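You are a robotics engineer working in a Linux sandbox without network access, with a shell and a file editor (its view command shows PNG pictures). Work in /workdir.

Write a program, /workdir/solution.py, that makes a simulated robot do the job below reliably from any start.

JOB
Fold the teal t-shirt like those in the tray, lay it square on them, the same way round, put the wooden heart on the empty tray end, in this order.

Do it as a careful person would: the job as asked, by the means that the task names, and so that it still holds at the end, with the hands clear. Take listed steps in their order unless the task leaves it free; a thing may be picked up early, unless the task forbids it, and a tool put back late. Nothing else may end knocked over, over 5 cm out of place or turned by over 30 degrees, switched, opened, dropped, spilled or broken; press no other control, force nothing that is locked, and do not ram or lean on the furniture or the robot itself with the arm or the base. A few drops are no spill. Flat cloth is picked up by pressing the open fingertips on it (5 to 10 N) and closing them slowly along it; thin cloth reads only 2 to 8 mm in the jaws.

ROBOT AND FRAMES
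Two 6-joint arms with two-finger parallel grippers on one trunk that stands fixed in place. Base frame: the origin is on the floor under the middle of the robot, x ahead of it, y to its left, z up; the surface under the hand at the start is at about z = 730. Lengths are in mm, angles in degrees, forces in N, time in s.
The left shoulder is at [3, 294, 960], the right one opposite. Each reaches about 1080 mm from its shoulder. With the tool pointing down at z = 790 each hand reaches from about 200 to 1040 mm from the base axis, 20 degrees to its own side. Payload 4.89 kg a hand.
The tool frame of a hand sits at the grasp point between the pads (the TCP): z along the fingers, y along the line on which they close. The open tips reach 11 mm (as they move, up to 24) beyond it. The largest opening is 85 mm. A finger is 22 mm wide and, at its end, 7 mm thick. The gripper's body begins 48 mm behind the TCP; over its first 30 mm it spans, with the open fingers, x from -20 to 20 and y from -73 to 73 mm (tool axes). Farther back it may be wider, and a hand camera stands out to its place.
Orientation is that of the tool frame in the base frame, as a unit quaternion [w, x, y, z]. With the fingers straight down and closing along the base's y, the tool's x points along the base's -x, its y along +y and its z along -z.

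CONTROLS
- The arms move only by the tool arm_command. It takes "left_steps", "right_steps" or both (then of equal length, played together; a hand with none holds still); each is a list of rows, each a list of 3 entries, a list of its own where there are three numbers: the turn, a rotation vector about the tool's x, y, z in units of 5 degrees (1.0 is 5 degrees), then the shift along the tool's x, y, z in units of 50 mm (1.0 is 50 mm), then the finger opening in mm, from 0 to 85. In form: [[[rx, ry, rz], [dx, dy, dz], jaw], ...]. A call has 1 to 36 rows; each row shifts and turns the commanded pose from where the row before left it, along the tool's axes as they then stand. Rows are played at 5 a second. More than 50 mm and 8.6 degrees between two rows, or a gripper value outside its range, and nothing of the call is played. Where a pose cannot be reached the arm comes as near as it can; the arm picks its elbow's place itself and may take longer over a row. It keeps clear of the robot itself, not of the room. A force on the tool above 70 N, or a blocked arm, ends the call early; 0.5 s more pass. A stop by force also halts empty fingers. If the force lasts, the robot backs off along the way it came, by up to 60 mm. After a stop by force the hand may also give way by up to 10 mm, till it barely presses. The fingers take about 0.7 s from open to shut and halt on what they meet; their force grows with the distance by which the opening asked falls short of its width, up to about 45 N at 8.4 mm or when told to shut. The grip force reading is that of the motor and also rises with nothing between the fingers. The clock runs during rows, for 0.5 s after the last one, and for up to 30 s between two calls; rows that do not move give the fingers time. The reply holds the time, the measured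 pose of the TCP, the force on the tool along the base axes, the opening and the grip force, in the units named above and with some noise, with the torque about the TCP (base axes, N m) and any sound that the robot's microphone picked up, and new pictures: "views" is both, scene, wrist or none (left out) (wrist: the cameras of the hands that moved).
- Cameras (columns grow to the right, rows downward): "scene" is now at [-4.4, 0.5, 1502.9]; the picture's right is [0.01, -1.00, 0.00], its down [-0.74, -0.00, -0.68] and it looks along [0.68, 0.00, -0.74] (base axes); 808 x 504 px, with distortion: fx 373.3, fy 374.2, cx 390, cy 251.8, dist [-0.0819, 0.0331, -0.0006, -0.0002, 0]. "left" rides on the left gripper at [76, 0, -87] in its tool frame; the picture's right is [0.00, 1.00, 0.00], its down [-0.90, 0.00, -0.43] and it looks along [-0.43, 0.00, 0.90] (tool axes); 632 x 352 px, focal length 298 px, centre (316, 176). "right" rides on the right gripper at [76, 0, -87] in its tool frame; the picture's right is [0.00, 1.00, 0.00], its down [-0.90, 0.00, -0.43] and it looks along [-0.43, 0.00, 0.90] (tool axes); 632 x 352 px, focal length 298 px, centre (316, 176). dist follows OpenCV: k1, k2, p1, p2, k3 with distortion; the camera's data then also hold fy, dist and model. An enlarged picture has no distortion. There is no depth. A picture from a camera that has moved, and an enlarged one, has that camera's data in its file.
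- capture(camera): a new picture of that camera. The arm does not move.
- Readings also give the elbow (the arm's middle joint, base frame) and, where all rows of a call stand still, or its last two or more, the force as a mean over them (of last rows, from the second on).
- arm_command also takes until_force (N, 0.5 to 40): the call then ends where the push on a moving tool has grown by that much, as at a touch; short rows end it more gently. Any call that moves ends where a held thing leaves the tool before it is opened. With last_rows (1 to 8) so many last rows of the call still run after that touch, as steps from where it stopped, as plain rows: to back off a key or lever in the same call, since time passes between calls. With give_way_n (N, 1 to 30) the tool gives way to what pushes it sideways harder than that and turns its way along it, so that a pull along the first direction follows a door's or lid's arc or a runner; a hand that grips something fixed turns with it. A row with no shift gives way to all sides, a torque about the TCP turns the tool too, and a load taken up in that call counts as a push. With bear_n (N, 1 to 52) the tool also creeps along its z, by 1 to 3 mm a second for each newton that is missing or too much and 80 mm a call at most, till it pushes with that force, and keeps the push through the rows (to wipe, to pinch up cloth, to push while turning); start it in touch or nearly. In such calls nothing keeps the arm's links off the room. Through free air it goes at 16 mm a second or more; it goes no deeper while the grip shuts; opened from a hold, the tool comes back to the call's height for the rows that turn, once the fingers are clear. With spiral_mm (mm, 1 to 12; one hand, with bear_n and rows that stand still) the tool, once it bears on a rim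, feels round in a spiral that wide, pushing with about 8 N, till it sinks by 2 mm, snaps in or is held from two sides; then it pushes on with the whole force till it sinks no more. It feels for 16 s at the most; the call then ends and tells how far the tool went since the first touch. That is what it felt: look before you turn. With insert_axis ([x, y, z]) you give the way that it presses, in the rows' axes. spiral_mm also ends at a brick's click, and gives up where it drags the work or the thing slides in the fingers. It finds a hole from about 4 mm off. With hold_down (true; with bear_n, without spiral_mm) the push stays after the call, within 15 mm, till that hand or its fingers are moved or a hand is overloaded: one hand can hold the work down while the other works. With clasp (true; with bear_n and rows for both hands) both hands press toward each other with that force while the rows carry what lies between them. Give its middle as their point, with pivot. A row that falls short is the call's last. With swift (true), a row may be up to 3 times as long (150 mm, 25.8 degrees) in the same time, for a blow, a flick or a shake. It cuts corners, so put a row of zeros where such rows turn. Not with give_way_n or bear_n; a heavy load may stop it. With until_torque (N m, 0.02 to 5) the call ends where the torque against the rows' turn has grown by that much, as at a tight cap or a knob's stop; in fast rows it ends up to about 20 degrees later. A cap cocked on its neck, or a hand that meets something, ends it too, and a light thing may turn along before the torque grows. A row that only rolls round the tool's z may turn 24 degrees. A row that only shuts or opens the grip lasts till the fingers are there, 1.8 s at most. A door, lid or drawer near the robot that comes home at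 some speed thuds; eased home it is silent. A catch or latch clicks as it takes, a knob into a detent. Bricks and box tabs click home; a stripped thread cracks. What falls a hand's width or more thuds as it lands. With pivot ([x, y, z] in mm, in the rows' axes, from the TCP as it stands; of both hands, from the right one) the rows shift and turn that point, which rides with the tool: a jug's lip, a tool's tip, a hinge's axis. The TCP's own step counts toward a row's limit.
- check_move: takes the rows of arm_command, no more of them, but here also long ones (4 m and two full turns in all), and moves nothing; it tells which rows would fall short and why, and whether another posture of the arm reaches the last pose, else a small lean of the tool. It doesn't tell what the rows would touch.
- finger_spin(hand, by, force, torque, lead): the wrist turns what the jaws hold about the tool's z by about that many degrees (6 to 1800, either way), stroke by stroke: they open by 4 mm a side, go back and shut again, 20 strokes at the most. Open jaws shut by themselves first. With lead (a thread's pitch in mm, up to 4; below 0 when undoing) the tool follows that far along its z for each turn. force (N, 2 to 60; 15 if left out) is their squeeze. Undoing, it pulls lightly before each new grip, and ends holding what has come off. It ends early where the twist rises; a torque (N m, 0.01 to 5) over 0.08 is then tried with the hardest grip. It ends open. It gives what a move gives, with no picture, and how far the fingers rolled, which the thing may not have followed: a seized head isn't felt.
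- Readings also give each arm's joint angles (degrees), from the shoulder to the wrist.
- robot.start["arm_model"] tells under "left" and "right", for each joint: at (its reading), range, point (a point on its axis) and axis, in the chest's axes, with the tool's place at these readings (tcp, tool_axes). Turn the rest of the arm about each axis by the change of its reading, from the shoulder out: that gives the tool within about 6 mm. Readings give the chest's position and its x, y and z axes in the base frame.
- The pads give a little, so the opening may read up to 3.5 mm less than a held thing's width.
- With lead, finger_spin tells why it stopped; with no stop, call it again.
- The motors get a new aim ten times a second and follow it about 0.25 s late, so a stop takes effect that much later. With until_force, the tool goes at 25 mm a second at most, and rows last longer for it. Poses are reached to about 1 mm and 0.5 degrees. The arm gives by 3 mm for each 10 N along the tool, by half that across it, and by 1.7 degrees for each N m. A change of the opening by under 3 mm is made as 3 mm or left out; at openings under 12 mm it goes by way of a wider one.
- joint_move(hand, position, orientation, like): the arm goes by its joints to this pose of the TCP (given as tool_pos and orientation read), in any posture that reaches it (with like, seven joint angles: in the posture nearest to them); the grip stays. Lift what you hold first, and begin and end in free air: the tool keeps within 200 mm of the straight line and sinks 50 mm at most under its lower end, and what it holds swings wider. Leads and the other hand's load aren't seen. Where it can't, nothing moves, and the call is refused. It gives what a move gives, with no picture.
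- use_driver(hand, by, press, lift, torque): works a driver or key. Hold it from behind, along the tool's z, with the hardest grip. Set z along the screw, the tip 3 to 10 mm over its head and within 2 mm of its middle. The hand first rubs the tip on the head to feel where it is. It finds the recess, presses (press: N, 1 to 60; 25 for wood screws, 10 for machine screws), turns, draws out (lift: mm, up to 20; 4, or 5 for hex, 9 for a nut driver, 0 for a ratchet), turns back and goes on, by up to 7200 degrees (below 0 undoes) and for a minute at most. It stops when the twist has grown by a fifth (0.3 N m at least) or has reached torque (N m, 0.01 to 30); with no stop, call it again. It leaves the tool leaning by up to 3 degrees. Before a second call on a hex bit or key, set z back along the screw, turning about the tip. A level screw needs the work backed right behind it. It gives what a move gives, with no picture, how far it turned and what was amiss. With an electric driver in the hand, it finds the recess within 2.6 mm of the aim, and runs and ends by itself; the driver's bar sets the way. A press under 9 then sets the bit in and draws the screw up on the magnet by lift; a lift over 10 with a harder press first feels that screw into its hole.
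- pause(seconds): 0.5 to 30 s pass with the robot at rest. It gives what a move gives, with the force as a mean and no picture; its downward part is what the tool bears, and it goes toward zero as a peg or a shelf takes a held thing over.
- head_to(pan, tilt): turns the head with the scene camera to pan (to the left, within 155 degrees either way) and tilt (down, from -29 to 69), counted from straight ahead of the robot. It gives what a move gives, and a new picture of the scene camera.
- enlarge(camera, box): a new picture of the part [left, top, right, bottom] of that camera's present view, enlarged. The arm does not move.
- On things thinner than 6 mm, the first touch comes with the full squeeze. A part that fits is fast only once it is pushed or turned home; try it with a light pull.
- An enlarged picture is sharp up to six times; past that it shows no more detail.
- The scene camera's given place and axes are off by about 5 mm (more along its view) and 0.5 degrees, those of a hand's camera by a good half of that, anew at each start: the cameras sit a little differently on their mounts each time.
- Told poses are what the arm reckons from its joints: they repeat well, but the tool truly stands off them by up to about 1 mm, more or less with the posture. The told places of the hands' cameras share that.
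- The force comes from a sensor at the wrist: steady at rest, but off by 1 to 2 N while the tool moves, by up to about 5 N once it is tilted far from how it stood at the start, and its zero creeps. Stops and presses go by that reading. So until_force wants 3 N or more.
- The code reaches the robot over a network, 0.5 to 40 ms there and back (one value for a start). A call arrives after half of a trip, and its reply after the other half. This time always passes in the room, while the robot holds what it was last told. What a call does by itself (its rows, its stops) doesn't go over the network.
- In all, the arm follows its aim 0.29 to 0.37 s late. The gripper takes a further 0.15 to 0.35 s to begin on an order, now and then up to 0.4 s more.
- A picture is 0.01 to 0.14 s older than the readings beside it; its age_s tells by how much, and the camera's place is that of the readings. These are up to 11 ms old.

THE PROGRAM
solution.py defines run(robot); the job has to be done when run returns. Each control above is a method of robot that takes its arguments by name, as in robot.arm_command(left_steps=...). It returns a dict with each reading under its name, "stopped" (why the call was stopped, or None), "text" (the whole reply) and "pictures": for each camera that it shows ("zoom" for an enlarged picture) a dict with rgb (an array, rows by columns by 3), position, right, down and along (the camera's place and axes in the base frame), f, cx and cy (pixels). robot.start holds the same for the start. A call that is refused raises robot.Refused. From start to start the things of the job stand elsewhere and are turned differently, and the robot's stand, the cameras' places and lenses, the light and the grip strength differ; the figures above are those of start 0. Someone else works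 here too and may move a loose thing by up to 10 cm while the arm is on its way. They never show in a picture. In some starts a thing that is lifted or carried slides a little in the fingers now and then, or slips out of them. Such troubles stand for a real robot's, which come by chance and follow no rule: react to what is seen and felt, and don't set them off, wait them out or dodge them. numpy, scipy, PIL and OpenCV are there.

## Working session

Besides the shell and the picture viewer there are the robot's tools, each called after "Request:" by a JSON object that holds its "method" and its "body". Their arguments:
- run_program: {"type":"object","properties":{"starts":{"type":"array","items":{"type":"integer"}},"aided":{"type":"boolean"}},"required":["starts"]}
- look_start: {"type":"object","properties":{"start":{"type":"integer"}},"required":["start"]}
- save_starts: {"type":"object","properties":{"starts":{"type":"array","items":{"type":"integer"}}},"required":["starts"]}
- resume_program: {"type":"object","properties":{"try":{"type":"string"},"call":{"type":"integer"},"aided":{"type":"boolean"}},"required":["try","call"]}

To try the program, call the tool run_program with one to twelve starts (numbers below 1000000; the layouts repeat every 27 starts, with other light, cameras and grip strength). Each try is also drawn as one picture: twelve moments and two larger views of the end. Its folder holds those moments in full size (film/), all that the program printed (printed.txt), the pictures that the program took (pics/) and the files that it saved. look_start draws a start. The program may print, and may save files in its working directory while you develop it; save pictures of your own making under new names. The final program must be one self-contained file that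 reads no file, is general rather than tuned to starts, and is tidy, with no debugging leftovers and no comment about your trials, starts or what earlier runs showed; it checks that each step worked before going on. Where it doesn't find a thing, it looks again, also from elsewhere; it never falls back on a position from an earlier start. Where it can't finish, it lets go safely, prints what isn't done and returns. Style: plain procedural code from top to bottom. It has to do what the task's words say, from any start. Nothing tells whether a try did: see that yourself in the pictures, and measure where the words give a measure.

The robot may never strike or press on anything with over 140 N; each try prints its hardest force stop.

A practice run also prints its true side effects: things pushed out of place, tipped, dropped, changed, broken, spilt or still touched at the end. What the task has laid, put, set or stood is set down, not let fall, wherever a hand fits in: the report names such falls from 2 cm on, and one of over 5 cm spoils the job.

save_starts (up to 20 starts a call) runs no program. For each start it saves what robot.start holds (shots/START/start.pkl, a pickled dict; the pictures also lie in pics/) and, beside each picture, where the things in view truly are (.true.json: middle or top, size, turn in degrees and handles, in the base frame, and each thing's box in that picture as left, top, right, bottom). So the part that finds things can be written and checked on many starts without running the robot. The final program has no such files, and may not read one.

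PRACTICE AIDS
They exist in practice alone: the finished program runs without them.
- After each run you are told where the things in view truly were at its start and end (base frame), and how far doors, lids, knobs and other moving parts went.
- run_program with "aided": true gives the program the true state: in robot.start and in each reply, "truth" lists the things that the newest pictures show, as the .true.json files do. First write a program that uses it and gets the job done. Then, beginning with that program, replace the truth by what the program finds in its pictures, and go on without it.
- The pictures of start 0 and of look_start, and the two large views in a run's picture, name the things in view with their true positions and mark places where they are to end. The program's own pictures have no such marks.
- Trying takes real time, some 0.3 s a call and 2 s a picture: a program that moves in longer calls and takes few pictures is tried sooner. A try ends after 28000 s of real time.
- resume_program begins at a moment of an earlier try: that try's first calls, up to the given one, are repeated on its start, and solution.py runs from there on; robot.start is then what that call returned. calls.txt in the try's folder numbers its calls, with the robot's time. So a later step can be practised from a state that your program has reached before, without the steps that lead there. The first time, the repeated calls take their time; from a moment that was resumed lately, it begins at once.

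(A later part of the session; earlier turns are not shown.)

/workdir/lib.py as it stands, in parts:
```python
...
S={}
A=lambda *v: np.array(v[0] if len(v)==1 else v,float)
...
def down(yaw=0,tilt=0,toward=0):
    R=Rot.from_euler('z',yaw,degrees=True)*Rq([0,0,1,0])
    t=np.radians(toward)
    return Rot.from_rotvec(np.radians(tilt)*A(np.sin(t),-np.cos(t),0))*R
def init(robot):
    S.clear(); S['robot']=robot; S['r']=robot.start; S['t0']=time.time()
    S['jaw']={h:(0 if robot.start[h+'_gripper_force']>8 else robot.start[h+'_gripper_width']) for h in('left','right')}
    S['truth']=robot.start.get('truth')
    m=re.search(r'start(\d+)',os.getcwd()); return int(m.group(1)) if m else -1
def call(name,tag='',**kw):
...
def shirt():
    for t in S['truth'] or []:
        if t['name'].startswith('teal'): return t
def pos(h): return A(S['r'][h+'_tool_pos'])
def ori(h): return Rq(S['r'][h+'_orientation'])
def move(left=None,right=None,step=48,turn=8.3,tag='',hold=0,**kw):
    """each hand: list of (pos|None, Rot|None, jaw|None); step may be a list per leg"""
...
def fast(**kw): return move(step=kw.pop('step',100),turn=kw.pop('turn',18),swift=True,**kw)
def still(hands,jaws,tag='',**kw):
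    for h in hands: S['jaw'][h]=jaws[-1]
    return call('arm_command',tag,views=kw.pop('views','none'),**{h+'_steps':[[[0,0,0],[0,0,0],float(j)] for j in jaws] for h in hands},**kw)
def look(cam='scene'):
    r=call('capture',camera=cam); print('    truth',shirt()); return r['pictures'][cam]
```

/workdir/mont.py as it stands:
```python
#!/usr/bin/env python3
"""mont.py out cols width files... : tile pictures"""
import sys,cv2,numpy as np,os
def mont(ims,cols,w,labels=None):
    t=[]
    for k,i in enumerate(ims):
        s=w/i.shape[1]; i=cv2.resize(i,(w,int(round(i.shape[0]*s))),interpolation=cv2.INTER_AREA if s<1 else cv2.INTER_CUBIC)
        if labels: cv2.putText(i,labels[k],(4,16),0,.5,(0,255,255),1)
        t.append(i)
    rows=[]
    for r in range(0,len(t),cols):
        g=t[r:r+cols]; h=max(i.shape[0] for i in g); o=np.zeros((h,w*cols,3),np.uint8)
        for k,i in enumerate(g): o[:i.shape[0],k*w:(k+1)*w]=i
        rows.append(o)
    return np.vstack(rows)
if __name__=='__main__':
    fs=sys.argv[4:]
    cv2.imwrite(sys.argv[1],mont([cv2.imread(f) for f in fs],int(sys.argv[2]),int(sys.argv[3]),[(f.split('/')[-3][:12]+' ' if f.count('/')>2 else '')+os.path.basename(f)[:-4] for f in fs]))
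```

View /workdir/tmp/a.png

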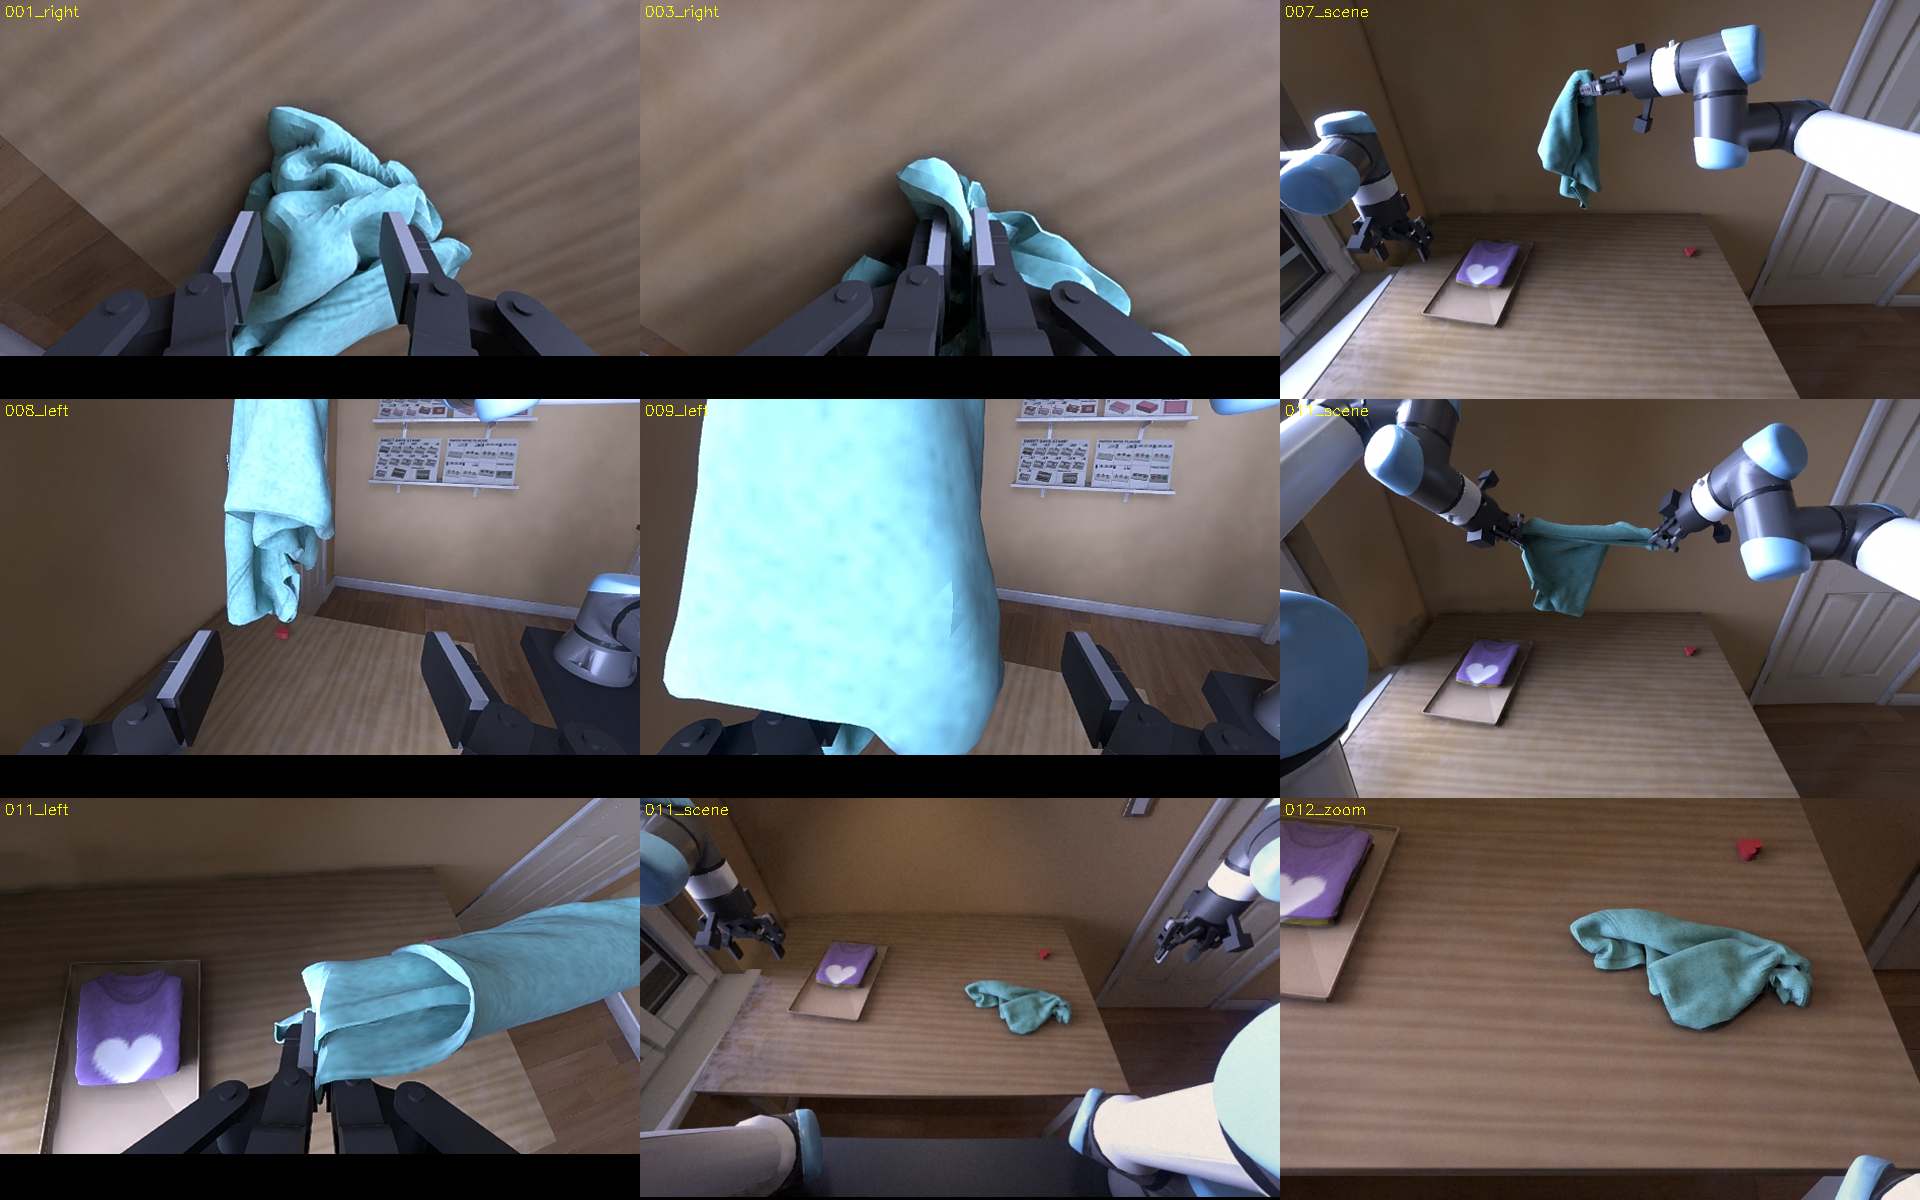

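```bash
cd /workdir; cat >> lib.py <<'E'

def project(cam,P):
    d=np.asarray(P,float)-cam['position']
    z=np.maximum(d@cam['along'],1e-3); x=d@cam['right']/z; y=d@cam['down']/z
    if 'dist' in cam:
        k1,k2,p1,p2,k3=cam['dist']; r2=np.minimum(x*x+y*y,4); g=1+k1*r2+k2*r2**2+k3*r2**3
        x,y=x*g+2*p1*x*y+p2*(r2+2*x*x),y*g+p1*(r2+2*y*y)+2*p2*x*y
    return np.stack([cam['f']*x+cam['cx'],cam.get('fy',cam['f'])*y+cam['cy']],-1)
def ray(cam,uv):
    uv=np.asarray(uv,float).reshape(-1,1,2)
    K=np.array([[cam['f'],0,cam['cx']],[0,cam.get('fy',cam['f']),cam['cy']],[0,0,1]])
    n=cv2.undistortPoints(uv,K,np.asarray(cam.get('dist',np.zeros(5)),float)).reshape(-1,2)
    return n[:,:1]*cam['right']+n[:,1:]*cam['down']+cam['along']
def hit(cam,uv,z):
    d=ray(cam,uv); return cam['position']+d*((z-cam['position'][2])/d[:,2:])
X1,Y1,RES=1250.,1100.,2.
def grid(z,shape=(560,950)):
    r,c=np.mgrid[:shape[0],:shape[1]]
    return np.stack([X1-r*RES,Y1-c*RES,np.full(r.shape,float(z))],-1)
def to_xy(cr): cr=np.asarray(cr,float); return np.stack([X1-cr[...,1]*RES,Y1-cr[...,0]*RES],-1)
def to_px(xy): xy=np.asarray(xy,float); return np.stack([(Y1-xy[...,1])/RES,(X1-xy[...,0])/RES],-1)
def plan(cam,z=735,img=None):
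    uv=project(cam,grid(z)).astype(np.float32)
    return cv2.remap(cam['rgb'] if img is None else img,uv[...,0],uv[...,1],cv2.INTER_LINEAR)
def load(f):
    c={k:(A(v) if isinstance(v,list) else v) for k,v in json.load(open(f[:-4]+'.json')).items()}
    c['rgb']=cv2.imread(f)[...,::-1].copy(); return c
E
cat > tmp/m.py <<'E'
import sys; sys.path.insert(0,'/workdir')
from lib import *
from mont import mont
np.set_printoptions(precision=2)
ims=[]
for s in range(27):
    d=pickle.load(open(f'shots/{s}/start.pkl','rb')); c=d['pictures']['scene']
    p=plan(c,730)[...,::-1].copy()
    for x in range(200,1300,200): cv2.line(p,tuple(to_px([x,1100]).astype(int)),tuple(to_px([x,-800]).astype(int)),(0,255,255),1)
    for y in range(-600,1100,200): cv2.line(p,tuple(to_px([1250,y]).astype(int)),tuple(to_px([0,y]).astype(int)),(0,255,255) if y else (0,0,255),1)
    ims.append(p)
    for cam in('scene','right'):
        t=json.load(open(f'shots/{s}/pics/000_{cam}.true.json'))['things'][0]
        if 'box' not in t or 'teal' not in t['name']: continue
        l,u,r,b=t['box']; im=cv2.GaussianBlur(d['pictures'][cam]['rgb'],(0,0),1).astype(float)+3
        q=im[u:b,l:r].reshape(-1,3); gr=np.log(q[:,1]/q[:,0]); bg=np.log(q[:,2]/q[:,1]); m=gr>.2
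        al=im.copy(); al[max(u-5,0):b+5,max(l-5,0):r+5]=100; al=al.reshape(-1,3); g2=np.log(al[:,1]/al[:,0]); b2=np.log(al[:,2]/al[:,1]); m2=g2>.15
        if s%3==0: print(s,cam,'shirt gr',np.percentile(gr[m],[5,50,95]),'bg',np.percentile(bg[m],[2,50,98]),'tab',np.median(gr[gr<0]).round(2),np.median(bg[gr<0]).round(2),'other',m2.sum(),np.percentile(b2[m2],[2,50]) if m2.any() else '')
cv2.imwrite('tmp/a.png',mont(ims,5,400,[str(i) for i in range(27)]))
E
python3 tmp/m.py
```

```text
0 scene shirt gr [0.28 0.44 0.57] bg [0.04 0.16 0.21] tab -0.12 -0.07 other 38420 [0.02 0.3 ]
0 right shirt gr [0.29 0.42 0.54] bg [-0.03  0.14  0.18] tab -0.13 -0.06 other 4 [0.16 0.27]
3 scene shirt gr [0.27 0.41 0.53] bg [-0.03  0.09  0.14] tab -0.18 -0.17 other 20318 [0.   0.24]
3 right shirt gr [0.28 0.41 0.52] bg [-0.04  0.07  0.13] tab -0.17 -0.18 other 7 [0.21 0.26]
6 scene shirt gr [0.25 0.38 0.47] bg [-0.06  0.11  0.16] tab -0.22 -0.18 other 26286 [0.06 0.25]
6 right shirt gr [0.24 0.32 0.44] bg [-0.13  0.04  0.12] tab -0.23 -0.13 other 0 
9 scene shirt gr [0.27 0.41 0.51] bg [0.05 0.15 0.21] tab -0.18 -0.1 other 18248 [0.   0.32]
9 right shirt gr [0.29 0.41 0.5 ] bg [0.02 0.12 0.19] tab -0.17 -0.11 other 13 [0.   0.13]
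12 scene shirt gr [0.27 0.41 0.52] bg [0.06 0.14 0.18] tab -0.16 -0.09 other 23149 [0.   0.29]
12 right shirt gr [0.28 0.42 0.54] bg [0.   0.12 0.17] tab -0.16 -0.12 other 4 [-0.13  0.28]
15 scene shirt gr [0.26 0.38 0.45] bg [0.04 0.11 0.15] tab -0.21 -0.13 other 21345 [0.05 0.3 ]
15 right shirt gr [0.26 0.4  0.49] bg [-0.03  0.09  0.13] tab -0.18 -0.14 other 0 
18 scene shirt gr [0.26 0.37 0.48] bg [0.   0.09 0.16] tab -0.19 -0.15 other 38607 [0.01 0.3 ]
18 right shirt gr [0.24 0.35 0.44] bg [-0.04  0.06  0.15] tab -0.17 -0.09 other 3 [0.33 0.37]
21 scene shirt gr [0.28 0.41 0.52] bg [0.06 0.13 0.17] tab -0.16 -0.11 other 23942 [0.   0.28]
21 right shirt gr [0.25 0.37 0.49] bg [-0.02  0.09  0.13] tab -0.21 -0.15 other 0 
24 scene shirt gr [0.26 0.41 0.51] bg [0.03 0.13 0.18] tab -0.18 -0.13 other 45542 [0.04 0.33]
24 right shirt gr [0.25 0.37 0.47] bg [0.   0.1  0.14] tab -0.22 -0.16 other 0 
```

View /workdir/tmp/a.png

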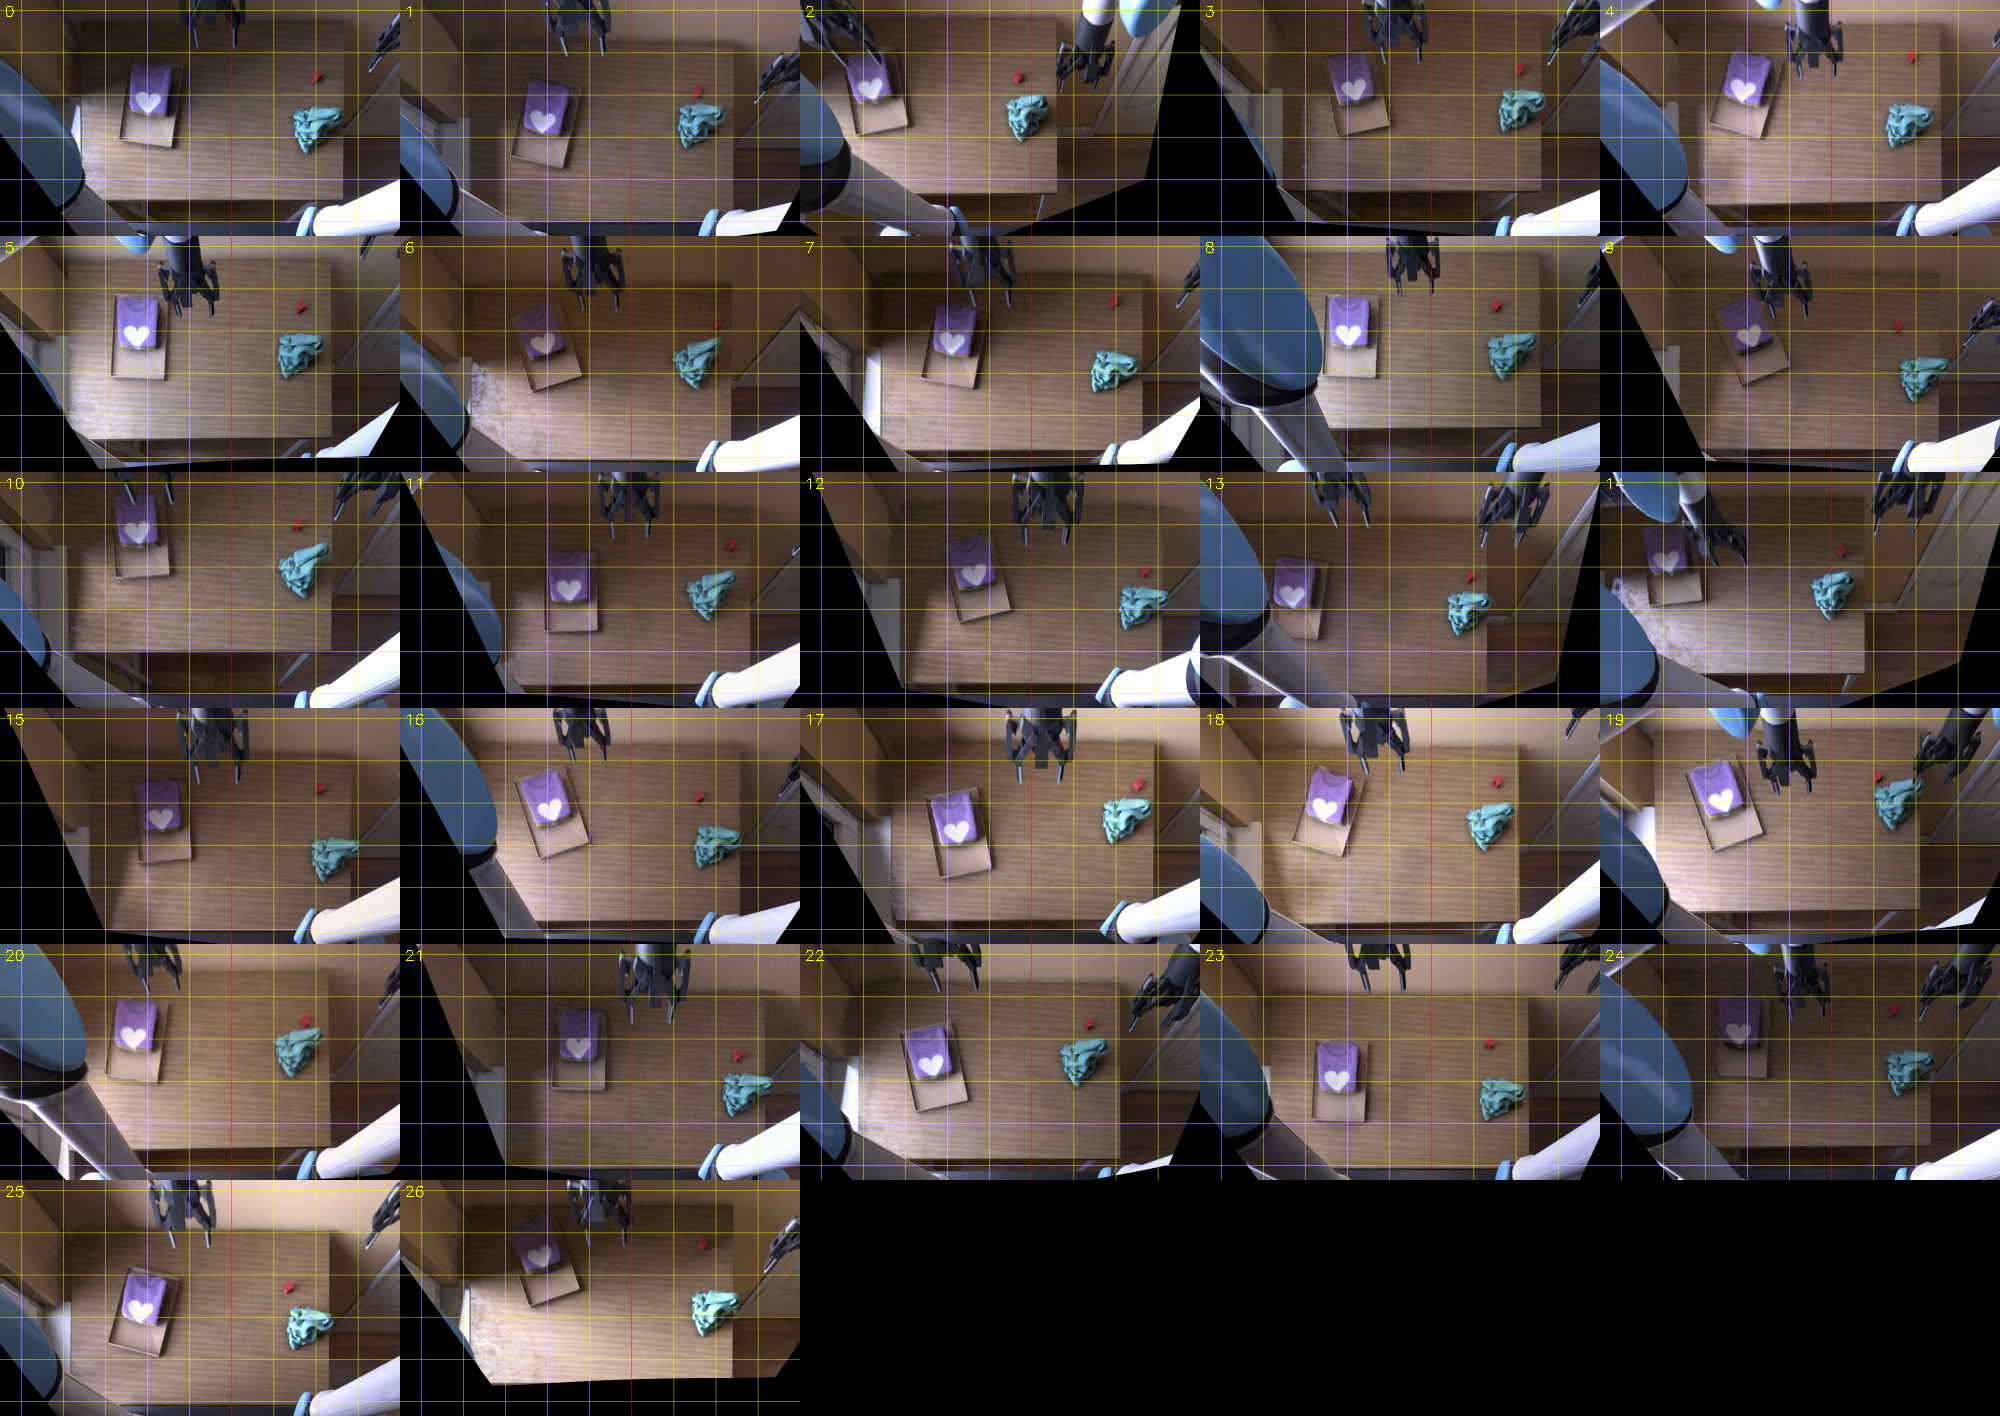

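```bash
cd /workdir; cat >> lib.py <<'E'
BASE={'left':A(60,420),'right':A(60,-420)}
def chroma(rgb):
    im=np.log(cv2.GaussianBlur(rgb.astype(np.float32),(0,0),.7)+4)
    return im[...,1]-im[...,0], im[...,2]-im[...,1]
def teal(cam,z=737):
    gr,bg=chroma(cam['rgb'])
    m=(plan(cam,z,np.minimum(gr-.1,gr*.6+.03-bg))>0).astype(np.uint8)
    m[:,:150]=0; m[:100]=0; m[535:]=0
    m=cv2.morphologyEx(m,cv2.MORPH_OPEN,np.ones((3,3),np.uint8)); m=cv2.morphologyEx(m,cv2.MORPH_CLOSE,np.ones((5,5),np.uint8))
    n,l,st,_=cv2.connectedComponentsWithStats(m); g=plan(cam,z,gr-bg)
    k=max(range(1,n),key=lambda i:np.maximum(g[l==i]-.1,0).sum() if st[i,4]>300 else 0)
    return (l==k).astype(np.uint8)
def pts(m): return to_xy(np.argwhere(m)[:,::-1])
def tip(m,u,inset=18):
    P=pts(m); s=P@u; t=P[s>s.max()-3].mean(0); Q=P[np.linalg.norm(P-t,axis=1)<45]; d=t-Q.mean(0); d/=np.linalg.norm(d)
    return t-d*inset,d
def yaw_for(h,p,close):
    y=np.degrees(np.arctan2(close[1],close[0]))-90; n=np.degrees(np.arctan2(*(A(p[:2])-BASE[h])[::-1]))*.5
    return (y-n+90)%180-90+n
def pinch(G,jaw=40,force=7,z=790,tag='pinch'):
    Y={h:yaw_for(h,*G[h]) for h in G}
    fast(**{h:[([*G[h][0],860],down(Y[h]),jaw)] for h in G},views='wrist',tag=tag)
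    move(**{h:[([*G[h][0],760],)] for h in G})
    still(list(G),[jaw,jaw,jaw*.75,jaw*.5,jaw*.25,0,0],bear_n=force,views='wrist')
    return Y
PARK={'left':([330,480,1050],down(0),None),'right':([330,-480,1050],down(0),None)}
def release(hs,jaw=40,park=True):
    still(hs,[jaw])
    fast(**{h:[(pos(h)+A(0,0,120),)]+([PARK[h]] if park else []) for h in hs})
def save(name,cam,marks=(),m=None):
    p=plan(cam,737)[...,::-1].copy()
    if m is not None: cv2.drawContours(p,cv2.findContours(m,cv2.RETR_EXTERNAL,cv2.CHAIN_APPROX_NONE)[0],-1,(255,255,255),1)
    for q in marks: cv2.circle(p,tuple(to_px(q[:2]).round().astype(int)),4,(0,0,255),1)
    t=shirt()
    if t:
        for k,q in enumerate(t['own_corners']+[t['neck']]): cv2.putText(p,'ABSTN'[k],tuple(to_px(q[:2]).round().astype(int)+[-4,4]),0,.45,(0,255,255),1)
    cv2.imwrite(f"v{S['n']:03d}_{name}.png",p[100:520,300:900])
def stretch(force=4,most=150):
    d=pos('left')-pos('right'); d/=np.linalg.norm(d)
    return move(left=[(pos('left')+d*most/2,)],right=[(pos('right')-d*most/2,)],step=5,until_force=force,tag='stretch')
E
cat > solution.py <<'E'
import sys; sys.path.insert(0,'/workdir')
from lib import *
def shake(hs,n=3,amp=(0,0,70)):
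    fast(**{h:[(pos(h)+A(amp)*(k%2==0),) for k in range(2*n) for _ in (0,1)] for h in hs},step=150,tag='shake')
def run(robot):
    st=init(robot); c=A(shirt()['centre']); yc=c[1]+260; xc=560
    fast(left=[PARK['left']],right=[PARK['right']])
    cam=call('head_to',pan=np.degrees(np.arctan2(yc,700)),tilt=50)['pictures']['scene']; m=teal(cam)
    p,d=tip(m,A(-1,0)); save('0',cam,[p],m)
    pinch({'right':(p,A(-d[1],d[0]))})
    move(right=[([*p,950],),([xc,yc+150,1200],down(0))])
    if st%2: shake(['right'])
    move(right=[([xc,yc+150,1080],),([xc,yc-100,790],),([xc,yc-200,770],)])
    cam=look(); m=teal(cam); p,d=tip(m,A(0,1)); save('1',cam,[p],m)
    pinch({'left':(p,A(-d[1],d[0]))})
    release(['right'])
    move(left=[([*p,950],),([xc-60,yc-150,1300],down(0))],views='scene'); print(shirt())
    if st%2: shake(['left'])
    move(left=[([xc,yc-180,1200],),([xc,yc+170,800],),([xc,yc+250,780],)])
    cam=look(); m=teal(cam); p,d=tip(m,A(0,-1)); save('2',cam,[p],m)
    pinch({'right':(p,A(-d[1],d[0]))})
    L=np.linalg.norm(pos('left')-pos('right'))-20
    move(left=[([xc,yc+L/2,1150],down(90-180*(ori('left').apply([0,1,0])[0]>0)))],right=[([xc,yc-L/2,1150],down(90-180*(ori('right').apply([0,1,0])[0]>0)))])
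    stretch(); L=np.linalg.norm(pos('left')-pos('right'))-10; print('L',L)
    if st%2: shake(['left','right'])
    look()
    move(left=[([720,yc+L/2,1050],),([480,yc+L/2,790],),([430,yc+L/2,770],)],right=[([720,yc-L/2,1050],),([480,yc-L/2,790],),([430,yc-L/2,770],)])
    release(['left','right'])
    cam=look(); m=teal(cam); save('3',cam,[],m)
    call('enlarge',camera='scene',box=[230,140,600,380])
E
cat > tmp/m.py <<'E'
import sys; sys.path.insert(0,'/workdir')
from lib import *
for s in range(0,27,2):
    d=pickle.load(open(f'shots/{s}/start.pkl','rb')); m=teal(d['pictures']['scene']); print(s,m.sum()*4,pts(m).mean(0),tip(m,A(-1,0)))
E
python3 tmp/m.py
```

```text
0 33036 [ 649.1 -391.4] (array([ 537.3, -349.6]), array([-1., -0.]))
2 29684 [700.5  25.1] (array([593.2,  50.4]), array([-1.,  0.]))
4 31044 [ 662.4 -352.4] (array([ 565. , -292.3]), array([-1. ,  0.2]))
6 30840 [ 651.4 -304.5] (array([ 540.4, -300.2]), array([-1. , -0.3]))
8 32360 [ 693.6 -367.9] (array([ 581.2, -332.5]), array([-1. , -0.1]))
10 34992 [ 786.7 -337.2] (array([ 664.5, -333.6]), array([-1. , -0.3]))
12 32444 [ 616.1 -512.5] (array([ 518.7, -447.8]), array([-1. ,  0.2]))
14 30032 [674.2  -2.7] (array([563.2,  11.4]), array([-1. , -0.1]))
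16 29924 [ 598.8 -391.2] (array([ 506.7, -327.7]), array([-1. ,  0.2]))
18 30528 [ 698.5 -270.4] (array([ 587.1, -247. ]), array([-1. , -0.1]))
20 31440 [ 745.3 -306.9] (array([ 633.1, -278.7]), array([-1. , -0.1]))
22 31604 [ 699.8 -239.5] (array([ 587.1, -212.8]), array([-1. , -0.1]))
24 31520 [ 650.4 -357.1] (array([ 543.1, -313.6]), array([-1.,  0.]))
26 30836 [ 634.5 -381.4] (array([ 526.8, -338.7]), array([-1. ,  0.2]))
```

Request:
{"method": "run_program", "body": {"starts": [0,1,3,4,5,6,7,8], "aided": true}}

```text
start 0: the program crashed; ended at 0 s after 1 calls; force stops 0; side effects: none; picture: runs/005_start0/film.png
truly, at the start (base frame, mm): teal t-shirt middle [612.0, -378.0, 763.0], its own corners (two of the hem, then the upper outer ends) [[533.0, -326.0, 732.0], [709.0, -305.0, 735.0], [680.0, -374.0, 731.0], [590.0, -381.0, 731.0]], the middle of its top edge [677.0, -396.0, 732.0], 18% lying open; wooden heart middle [857.0, -383.0, 739.0], turned 137.0 degrees; empty tray end top [609.0, 401.0, 734.0], turned -98.0 degrees
truly, at the end (base frame, mm): teal t-shirt middle [612.0, -378.0, 763.0], its own corners (two of the hem, then the upper outer ends) [[533.0, -326.0, 732.0], [709.0, -305.0, 735.0], [680.0, -374.0, 731.0], [590.0, -381.0, 731.0]], the middle of its top edge [677.0, -396.0, 732.0], 18% lying open; wooden heart middle [857.0, -383.0, 739.0], turned 137.0 degrees; empty tray end top [609.0, 401.0, 734.0], turned -98.0 degrees
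Traceback (most recent call last):
  File "solution.py", line 7, in run
    fast(left=[PARK['left']],right=[PARK['right']])
    ~~~~^^^^^^^^^^^^^^^^^^^^^^^^^^^^^^^^^^^^^^^^^^^
  File "/workdir/lib.py", line 57, in fast
    def fast(**kw): return move(step=kw.pop('step',100),turn=kw.pop('turn',18),swift=True,**kw)
                           ~~~~^^^^^^^^^^^^^^^^^^^^^^^^^^^^^^^^^^^^^^^^^^^^^^^^^^^^^^^^^^^^^^^^
  File "/workdir/lib.py", line 55, in move
    r=call('arm_command',tag,views=views if i+36>=N else 'none',**{h+'_steps':rows[h][i:i+36] for h in W},**kw)
  File "/workdir/lib.py", line 20, in call
    r=getattr(S['robot'],name)(**kw)
Refused: 85.1 is not a number from 0 to 85

start 1: the program crashed; ended at 0 s after 1 calls; force stops 0; side effects: none; picture: runs/005_start1/film.png
truly, at the start (base frame, mm): teal t-shirt middle [632.0, -300.0, 763.0], its own corners (two of the hem, then the upper outer ends) [[564.0, -233.0, 732.0], [741.0, -245.0, 735.0], [700.0, -308.0, 731.0], [610.0, -299.0, 731.0]], the middle of its top edge [692.0, -329.0, 732.0], 18% lying open; wooden heart middle [789.0, -288.0, 739.0], turned -173.0 degrees; empty tray end top [527.0, 434.0, 734.0], turned -103.0 degrees; folded purple t-shirt middle [696.0, 390.0, 765.0], turned -102.0 degrees
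truly, at the end (base frame, mm): teal t-shirt middle [632.0, -300.0, 763.0], its own corners (two of the hem, then the upper outer ends) [[564.0, -233.0, 732.0], [741.0, -245.0, 735.0], [700.0, -308.0, 731.0], [610.0, -299.0, 731.0]], the middle of its top edge [692.0, -329.0, 732.0], 18% lying open; wooden heart middle [789.0, -288.0, 739.0], turned -173.0 degrees; empty tray end top [527.0, 434.0, 734.0], turned -103.0 degrees; folded purple t-shirt middle [696.0, 390.0, 765.0], turned -102.0 degrees
Traceback (most recent call last):
  File "solution.py", line 7, in run
    fast(left=[PARK['left']],right=[PARK['right']])
    ~~~~^^^^^^^^^^^^^^^^^^^^^^^^^^^^^^^^^^^^^^^^^^^
  File "/workdir/lib.py", line 57, in fast
    def fast(**kw): return move(step=kw.pop('step',100),turn=kw.pop('turn',18),swift=True,**kw)
                           ~~~~^^^^^^^^^^^^^^^^^^^^^^^^^^^^^^^^^^^^^^^^^^^^^^^^^^^^^^^^^^^^^^^^
  File "/workdir/lib.py", line 55, in move
    r=call('arm_command',tag,views=views if i+36>=N else 'none',**{h+'_steps':rows[h][i:i+36] for h in W},**kw)
  File "/workdir/lib.py", line 20, in call
    r=getattr(S['robot'],name)(**kw)
Refused: 85.1 is not a number from 0 to 85

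start 3: the program crashed; ended at 0 s after 1 calls; force stops 0; side effects: none; picture: runs/005_start3/film.png
truly, at the start (base frame, mm): teal t-shirt middle [708.0, -404.0, 763.0], its own corners (two of the hem, then the upper outer ends) [[650.0, -330.0, 732.0], [823.0, -365.0, 735.0], [775.0, -422.0, 731.0], [687.0, -401.0, 731.0]], the middle of its top edge [764.0, -442.0, 732.0], 18% lying open; wooden heart middle [912.0, -408.0, 739.0], turned 152.0 degrees; empty tray end top [674.0, 342.0, 734.0], turned -78.0 degrees
truly, at the end (base frame, mm): teal t-shirt middle [708.0, -404.0, 763.0], its own corners (two of the hem, then the upper outer ends) [[650.0, -330.0, 732.0], [823.0, -365.0, 735.0], [775.0, -422.0, 731.0], [687.0, -401.0, 731.0]], the middle of its top edge [764.0, -442.0, 732.0], 18% lying open; wooden heart middle [912.0, -408.0, 739.0], turned 152.0 degrees; empty tray end top [674.0, 342.0, 734.0], turned -78.0 degrees
Traceback (most recent call last):
  File "solution.py", line 7, in run
    fast(left=[PARK['left']],right=[PARK['right']])
    ~~~~^^^^^^^^^^^^^^^^^^^^^^^^^^^^^^^^^^^^^^^^^^^
  File "/workdir/lib.py", line 57, in fast
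    def fast(**kw): return move(step=kw.pop('step',100),turn=kw.pop('turn',18),swift=True,**kw)
                           ~~~~^^^^^^^^^^^^^^^^^^^^^^^^^^^^^^^^^^^^^^^^^^^^^^^^^^^^^^^^^^^^^^^^
  File "/workdir/lib.py", line 55, in move
    r=call('arm_command',tag,views=views if i+36>=N else 'none',**{h+'_steps':rows[h][i:i+36] for h in W},**kw)
  File "/workdir/lib.py", line 20, in call
    r=getattr(S['robot'],name)(**kw)
Refused: 85.2 is not a number from 0 to 85

start 4: the program crashed; ended at 0 s after 1 calls; force stops 0; side effects: none; picture: runs/005_start4/film.png
truly, at the start (base frame, mm): teal t-shirt middle [634.0, -352.0, 763.0], its own corners (two of the hem, then the upper outer ends) [[572.0, -281.0, 732.0], [747.0, -307.0, 735.0], [701.0, -366.0, 731.0], [613.0, -349.0, 731.0]], the middle of its top edge [692.0, -386.0, 732.0], 18% lying open; wooden heart middle [962.0, -384.0, 739.0], turned 34.0 degrees; empty tray end top [686.0, 428.0, 734.0], turned -107.0 degrees
truly, at the end (base frame, mm): teal t-shirt middle [634.0, -352.0, 763.0], its own corners (two of the hem, then the upper outer ends) [[572.0, -281.0, 732.0], [747.0, -307.0, 735.0], [701.0, -366.0, 731.0], [613.0, -349.0, 731.0]], the middle of its top edge [692.0, -386.0, 732.0], 18% lying open; wooden heart middle [962.0, -384.0, 739.0], turned 34.0 degrees; empty tray end top [686.0, 428.0, 734.0], turned -107.0 degrees
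Traceback (most recent call last):
  File "solution.py", line 7, in run
    fast(left=[PARK['left']],right=[PARK['right']])
    ~~~~^^^^^^^^^^^^^^^^^^^^^^^^^^^^^^^^^^^^^^^^^^^
  File "/workdir/lib.py", line 57, in fast
    def fast(**kw): return move(step=kw.pop('step',100),turn=kw.pop('turn',18),swift=True,**kw)
                           ~~~~^^^^^^^^^^^^^^^^^^^^^^^^^^^^^^^^^^^^^^^^^^^^^^^^^^^^^^^^^^^^^^^^
  File "/workdir/lib.py", line 55, in move
    r=call('arm_command',tag,views=views if i+36>=N else 'none',**{h+'_steps':rows[h][i:i+36] for h in W},**kw)
  File "/workdir/lib.py", line 20, in call
    r=getattr(S['robot'],name)(**kw)
Refused: 85.2 is not a number from 0 to 85

start 5: the program crashed; ended at 0 s after 1 calls; force stops 0; side effects: none; picture: runs/005_start5/film.png
truly, at the start (base frame, mm): teal t-shirt middle [662.0, -310.0, 763.0], its own corners (two of the hem, then the upper outer ends) [[594.0, -244.0, 732.0], [770.0, -254.0, 735.0], [730.0, -317.0, 731.0], [640.0, -309.0, 731.0]], the middle of its top edge [723.0, -338.0, 732.0], 18% lying open; wooden heart middle [887.0, -326.0, 739.0], turned -15.0 degrees; empty tray end top [631.0, 433.0, 734.0], turned -93.0 degrees
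truly, at the end (base frame, mm): teal t-shirt middle [662.0, -310.0, 763.0], its own corners (two of the hem, then the upper outer ends) [[594.0, -244.0, 732.0], [770.0, -254.0, 735.0], [730.0, -317.0, 731.0], [640.0, -309.0, 731.0]], the middle of its top edge [723.0, -338.0, 732.0], 18% lying open; wooden heart middle [887.0, -326.0, 739.0], turned -15.0 degrees; empty tray end top [631.0, 433.0, 734.0], turned -93.0 degrees
Traceback (most recent call last):
  File "solution.py", line 7, in run
    fast(left=[PARK['left']],right=[PARK['right']])
    ~~~~^^^^^^^^^^^^^^^^^^^^^^^^^^^^^^^^^^^^^^^^^^^
  File "/workdir/lib.py", line 57, in fast
    def fast(**kw): return move(step=kw.pop('step',100),turn=kw.pop('turn',18),swift=True,**kw)
                           ~~~~^^^^^^^^^^^^^^^^^^^^^^^^^^^^^^^^^^^^^^^^^^^^^^^^^^^^^^^^^^^^^^^^
  File "/workdir/lib.py", line 55, in move
    r=call('arm_command',tag,views=views if i+36>=N else 'none',**{h+'_steps':rows[h][i:i+36] for h in W},**kw)
  File "/workdir/lib.py", line 20, in call
    r=getattr(S['robot'],name)(**kw)
Refused: 85.2 is not a number from 0 to 85

start 6: the program crashed; ended at 0 s after 1 calls; force stops 0; side effects: none; picture: runs/005_start6/film.png
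truly, at the start (base frame, mm): teal t-shirt middle [641.0, -301.0, 763.0], its own corners (two of the hem, then the upper outer ends) [[548.0, -281.0, 732.0], [703.0, -197.0, 735.0], [703.0, -271.0, 731.0], [622.0, -311.0, 731.0]], the middle of its top edge [708.0, -293.0, 732.0], 18% lying open; wooden heart middle [822.0, -398.0, 739.0], turned -16.0 degrees; empty tray end top [604.0, 376.0, 734.0], turned -72.0 degrees
truly, at the end (base frame, mm): teal t-shirt middle [641.0, -301.0, 763.0], its own corners (two of the hem, then the upper outer ends) [[548.0, -281.0, 732.0], [703.0, -197.0, 735.0], [703.0, -271.0, 731.0], [622.0, -311.0, 731.0]], the middle of its top edge [708.0, -293.0, 732.0], 18% lying open; wooden heart middle [822.0, -398.0, 739.0], turned -16.0 degrees; empty tray end top [604.0, 376.0, 734.0], turned -72.0 degrees
Traceback (most recent call last):
  File "solution.py", line 7, in run
    fast(left=[PARK['left']],right=[PARK['right']])
    ~~~~^^^^^^^^^^^^^^^^^^^^^^^^^^^^^^^^^^^^^^^^^^^
  File "/workdir/lib.py", line 57, in fast
    def fast(**kw): return move(step=kw.pop('step',100),turn=kw.pop('turn',18),swift=True,**kw)
                           ~~~~^^^^^^^^^^^^^^^^^^^^^^^^^^^^^^^^^^^^^^^^^^^^^^^^^^^^^^^^^^^^^^^^
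  File "/workdir/lib.py", line 55, in move
    r=call('arm_command',tag,views=views if i+36>=N else 'none',**{h+'_steps':rows[h][i:i+36] for h in W},**kw)
  File "/workdir/lib.py", line 20, in call
    r=getattr(S['robot'],name)(**kw)
Refused: 85.1 is not a number from 0 to 85

start 7: the program crashed; ended at 0 s after 1 calls; force stops 0; side effects: none; picture: runs/005_start7/film.png
truly, at the start (base frame, mm): teal t-shirt middle [595.0, -366.0, 763.0], its own corners (two of the hem, then the upper outer ends) [[543.0, -287.0, 732.0], [713.0, -335.0, 735.0], [660.0, -388.0, 731.0], [575.0, -360.0, 731.0]], the middle of its top edge [649.0, -407.0, 732.0], 19% lying open; wooden heart middle [935.0, -370.0, 739.0], turned -175.0 degrees; empty tray end top [609.0, 391.0, 734.0], turned -100.0 degrees; folded purple t-shirt middle [781.0, 355.0, 765.0], turned -99.0 degrees; gift tray middle [732.0, 368.0, 738.0], turned -100.0 degrees
truly, at the end (base frame, mm): teal t-shirt middle [595.0, -366.0, 763.0], its own corners (two of the hem, then the upper outer ends) [[543.0, -287.0, 732.0], [713.0, -335.0, 735.0], [660.0, -388.0, 731.0], [575.0, -360.0, 731.0]], the middle of its top edge [649.0, -407.0, 732.0], 19% lying open; wooden heart middle [935.0, -370.0, 739.0], turned -175.0 degrees; empty tray end top [609.0, 391.0, 734.0], turned -100.0 degrees; folded purple t-shirt middle [781.0, 355.0, 765.0], turned -99.0 degrees; gift tray middle [732.0, 368.0, 738.0], turned -100.0 degrees
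Traceback (most recent call last):
  File "solution.py", line 7, in run
    fast(left=[PARK['left']],right=[PARK['right']])
    ~~~~^^^^^^^^^^^^^^^^^^^^^^^^^^^^^^^^^^^^^^^^^^^
  File "/workdir/lib.py", line 57, in fast
    def fast(**kw): return move(step=kw.pop('step',100),turn=kw.pop('turn',18),swift=True,**kw)
                           ~~~~^^^^^^^^^^^^^^^^^^^^^^^^^^^^^^^^^^^^^^^^^^^^^^^^^^^^^^^^^^^^^^^^
  File "/workdir/lib.py", line 55, in move
    r=call('arm_command',tag,views=views if i+36>=N else 'none',**{h+'_steps':rows[h][i:i+36] for h in W},**kw)
  File "/workdir/lib.py", line 20, in call
    r=getattr(S['robot'],name)(**kw)
Refused: 85.3 is not a number from 0 to 85

start 8: the program crashed; ended at 0 s after 1 calls; force stops 0; side effects: none; picture: runs/005_start8/film.png
truly, at the start (base frame, mm): teal t-shirt middle [670.0, -368.0, 763.0], its own corners (two of the hem, then the upper outer ends) [[589.0, -319.0, 732.0], [763.0, -290.0, 735.0], [738.0, -360.0, 731.0], [649.0, -372.0, 731.0]], the middle of its top edge [736.0, -382.0, 732.0], 19% lying open; wooden heart middle [908.0, -304.0, 739.0], turned 133.0 degrees; empty tray end top [640.0, 382.0, 734.0], turned -92.0 degrees; folded purple t-shirt middle [814.0, 370.0, 765.0], turned -91.0 degrees; gift tray middle [764.0, 377.0, 738.0], turned -92.0 degrees; folded yellow t-shirt middle [824.0, 372.0, 744.0], turned -94.0 degrees
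truly, at the end (base frame, mm): teal t-shirt middle [670.0, -368.0, 763.0], its own corners (two of the hem, then the upper outer ends) [[589.0, -319.0, 732.0], [763.0, -290.0, 735.0], [738.0, -360.0, 731.0], [649.0, -372.0, 731.0]], the middle of its top edge [736.0, -382.0, 732.0], 19% lying open; wooden heart middle [908.0, -304.0, 739.0], turned 133.0 degrees; empty tray end top [640.0, 382.0, 734.0], turned -92.0 degrees; folded purple t-shirt middle [814.0, 370.0, 765.0], turned -91.0 degrees; gift tray middle [764.0, 377.0, 738.0], turned -92.0 degrees; folded yellow t-shirt middle [824.0, 372.0, 744.0], turned -94.0 degrees
Traceback (most recent call last):
  File "solution.py", line 7, in run
    fast(left=[PARK['left']],right=[PARK['right']])
    ~~~~^^^^^^^^^^^^^^^^^^^^^^^^^^^^^^^^^^^^^^^^^^^
  File "/workdir/lib.py", line 57, in fast
    def fast(**kw): return move(step=kw.pop('step',100),turn=kw.pop('turn',18),swift=True,**kw)
                           ~~~~^^^^^^^^^^^^^^^^^^^^^^^^^^^^^^^^^^^^^^^^^^^^^^^^^^^^^^^^^^^^^^^^
  File "/workdir/lib.py", line 55, in move
    r=call('arm_command',tag,views=views if i+36>=N else 'none',**{h+'_steps':rows[h][i:i+36] for h in W},**kw)
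  File "/workdir/lib.py", line 20, in call
    r=getattr(S['robot'],name)(**kw)
Refused: 85.2 is not a number from 0 to 85
```

```bash
cd /workdir; for d in runs/005*; do grep '^#' $d/printed.txt | tail -1 | cut -c1-60; done;  cut -c1-170 runs/005_start1/printed.txt | grep '^#'
```

```text
(no output)
```

```bash
cd /workdir; sed -i "s/else robot.start\[h+'_gripper_width'\])/else min(85,robot.start[h+'_gripper_width']))/" lib.py
cat >> lib.py <<'E'
def logged(f):
    def g(robot):
        import sys,traceback
        o=sys.stdout; sys.stdout=open('log.txt','w',buffering=1)
        try: f(robot)
        except Exception as e:
            traceback.print_exc(file=sys.stdout); print('EXC',repr(e)[:200],file=o)
        sys.stdout=o
    return g
E
sed -i 's/^def run(robot):/@logged\ndef run(robot):/' solution.py
```

```text
(no output)
```

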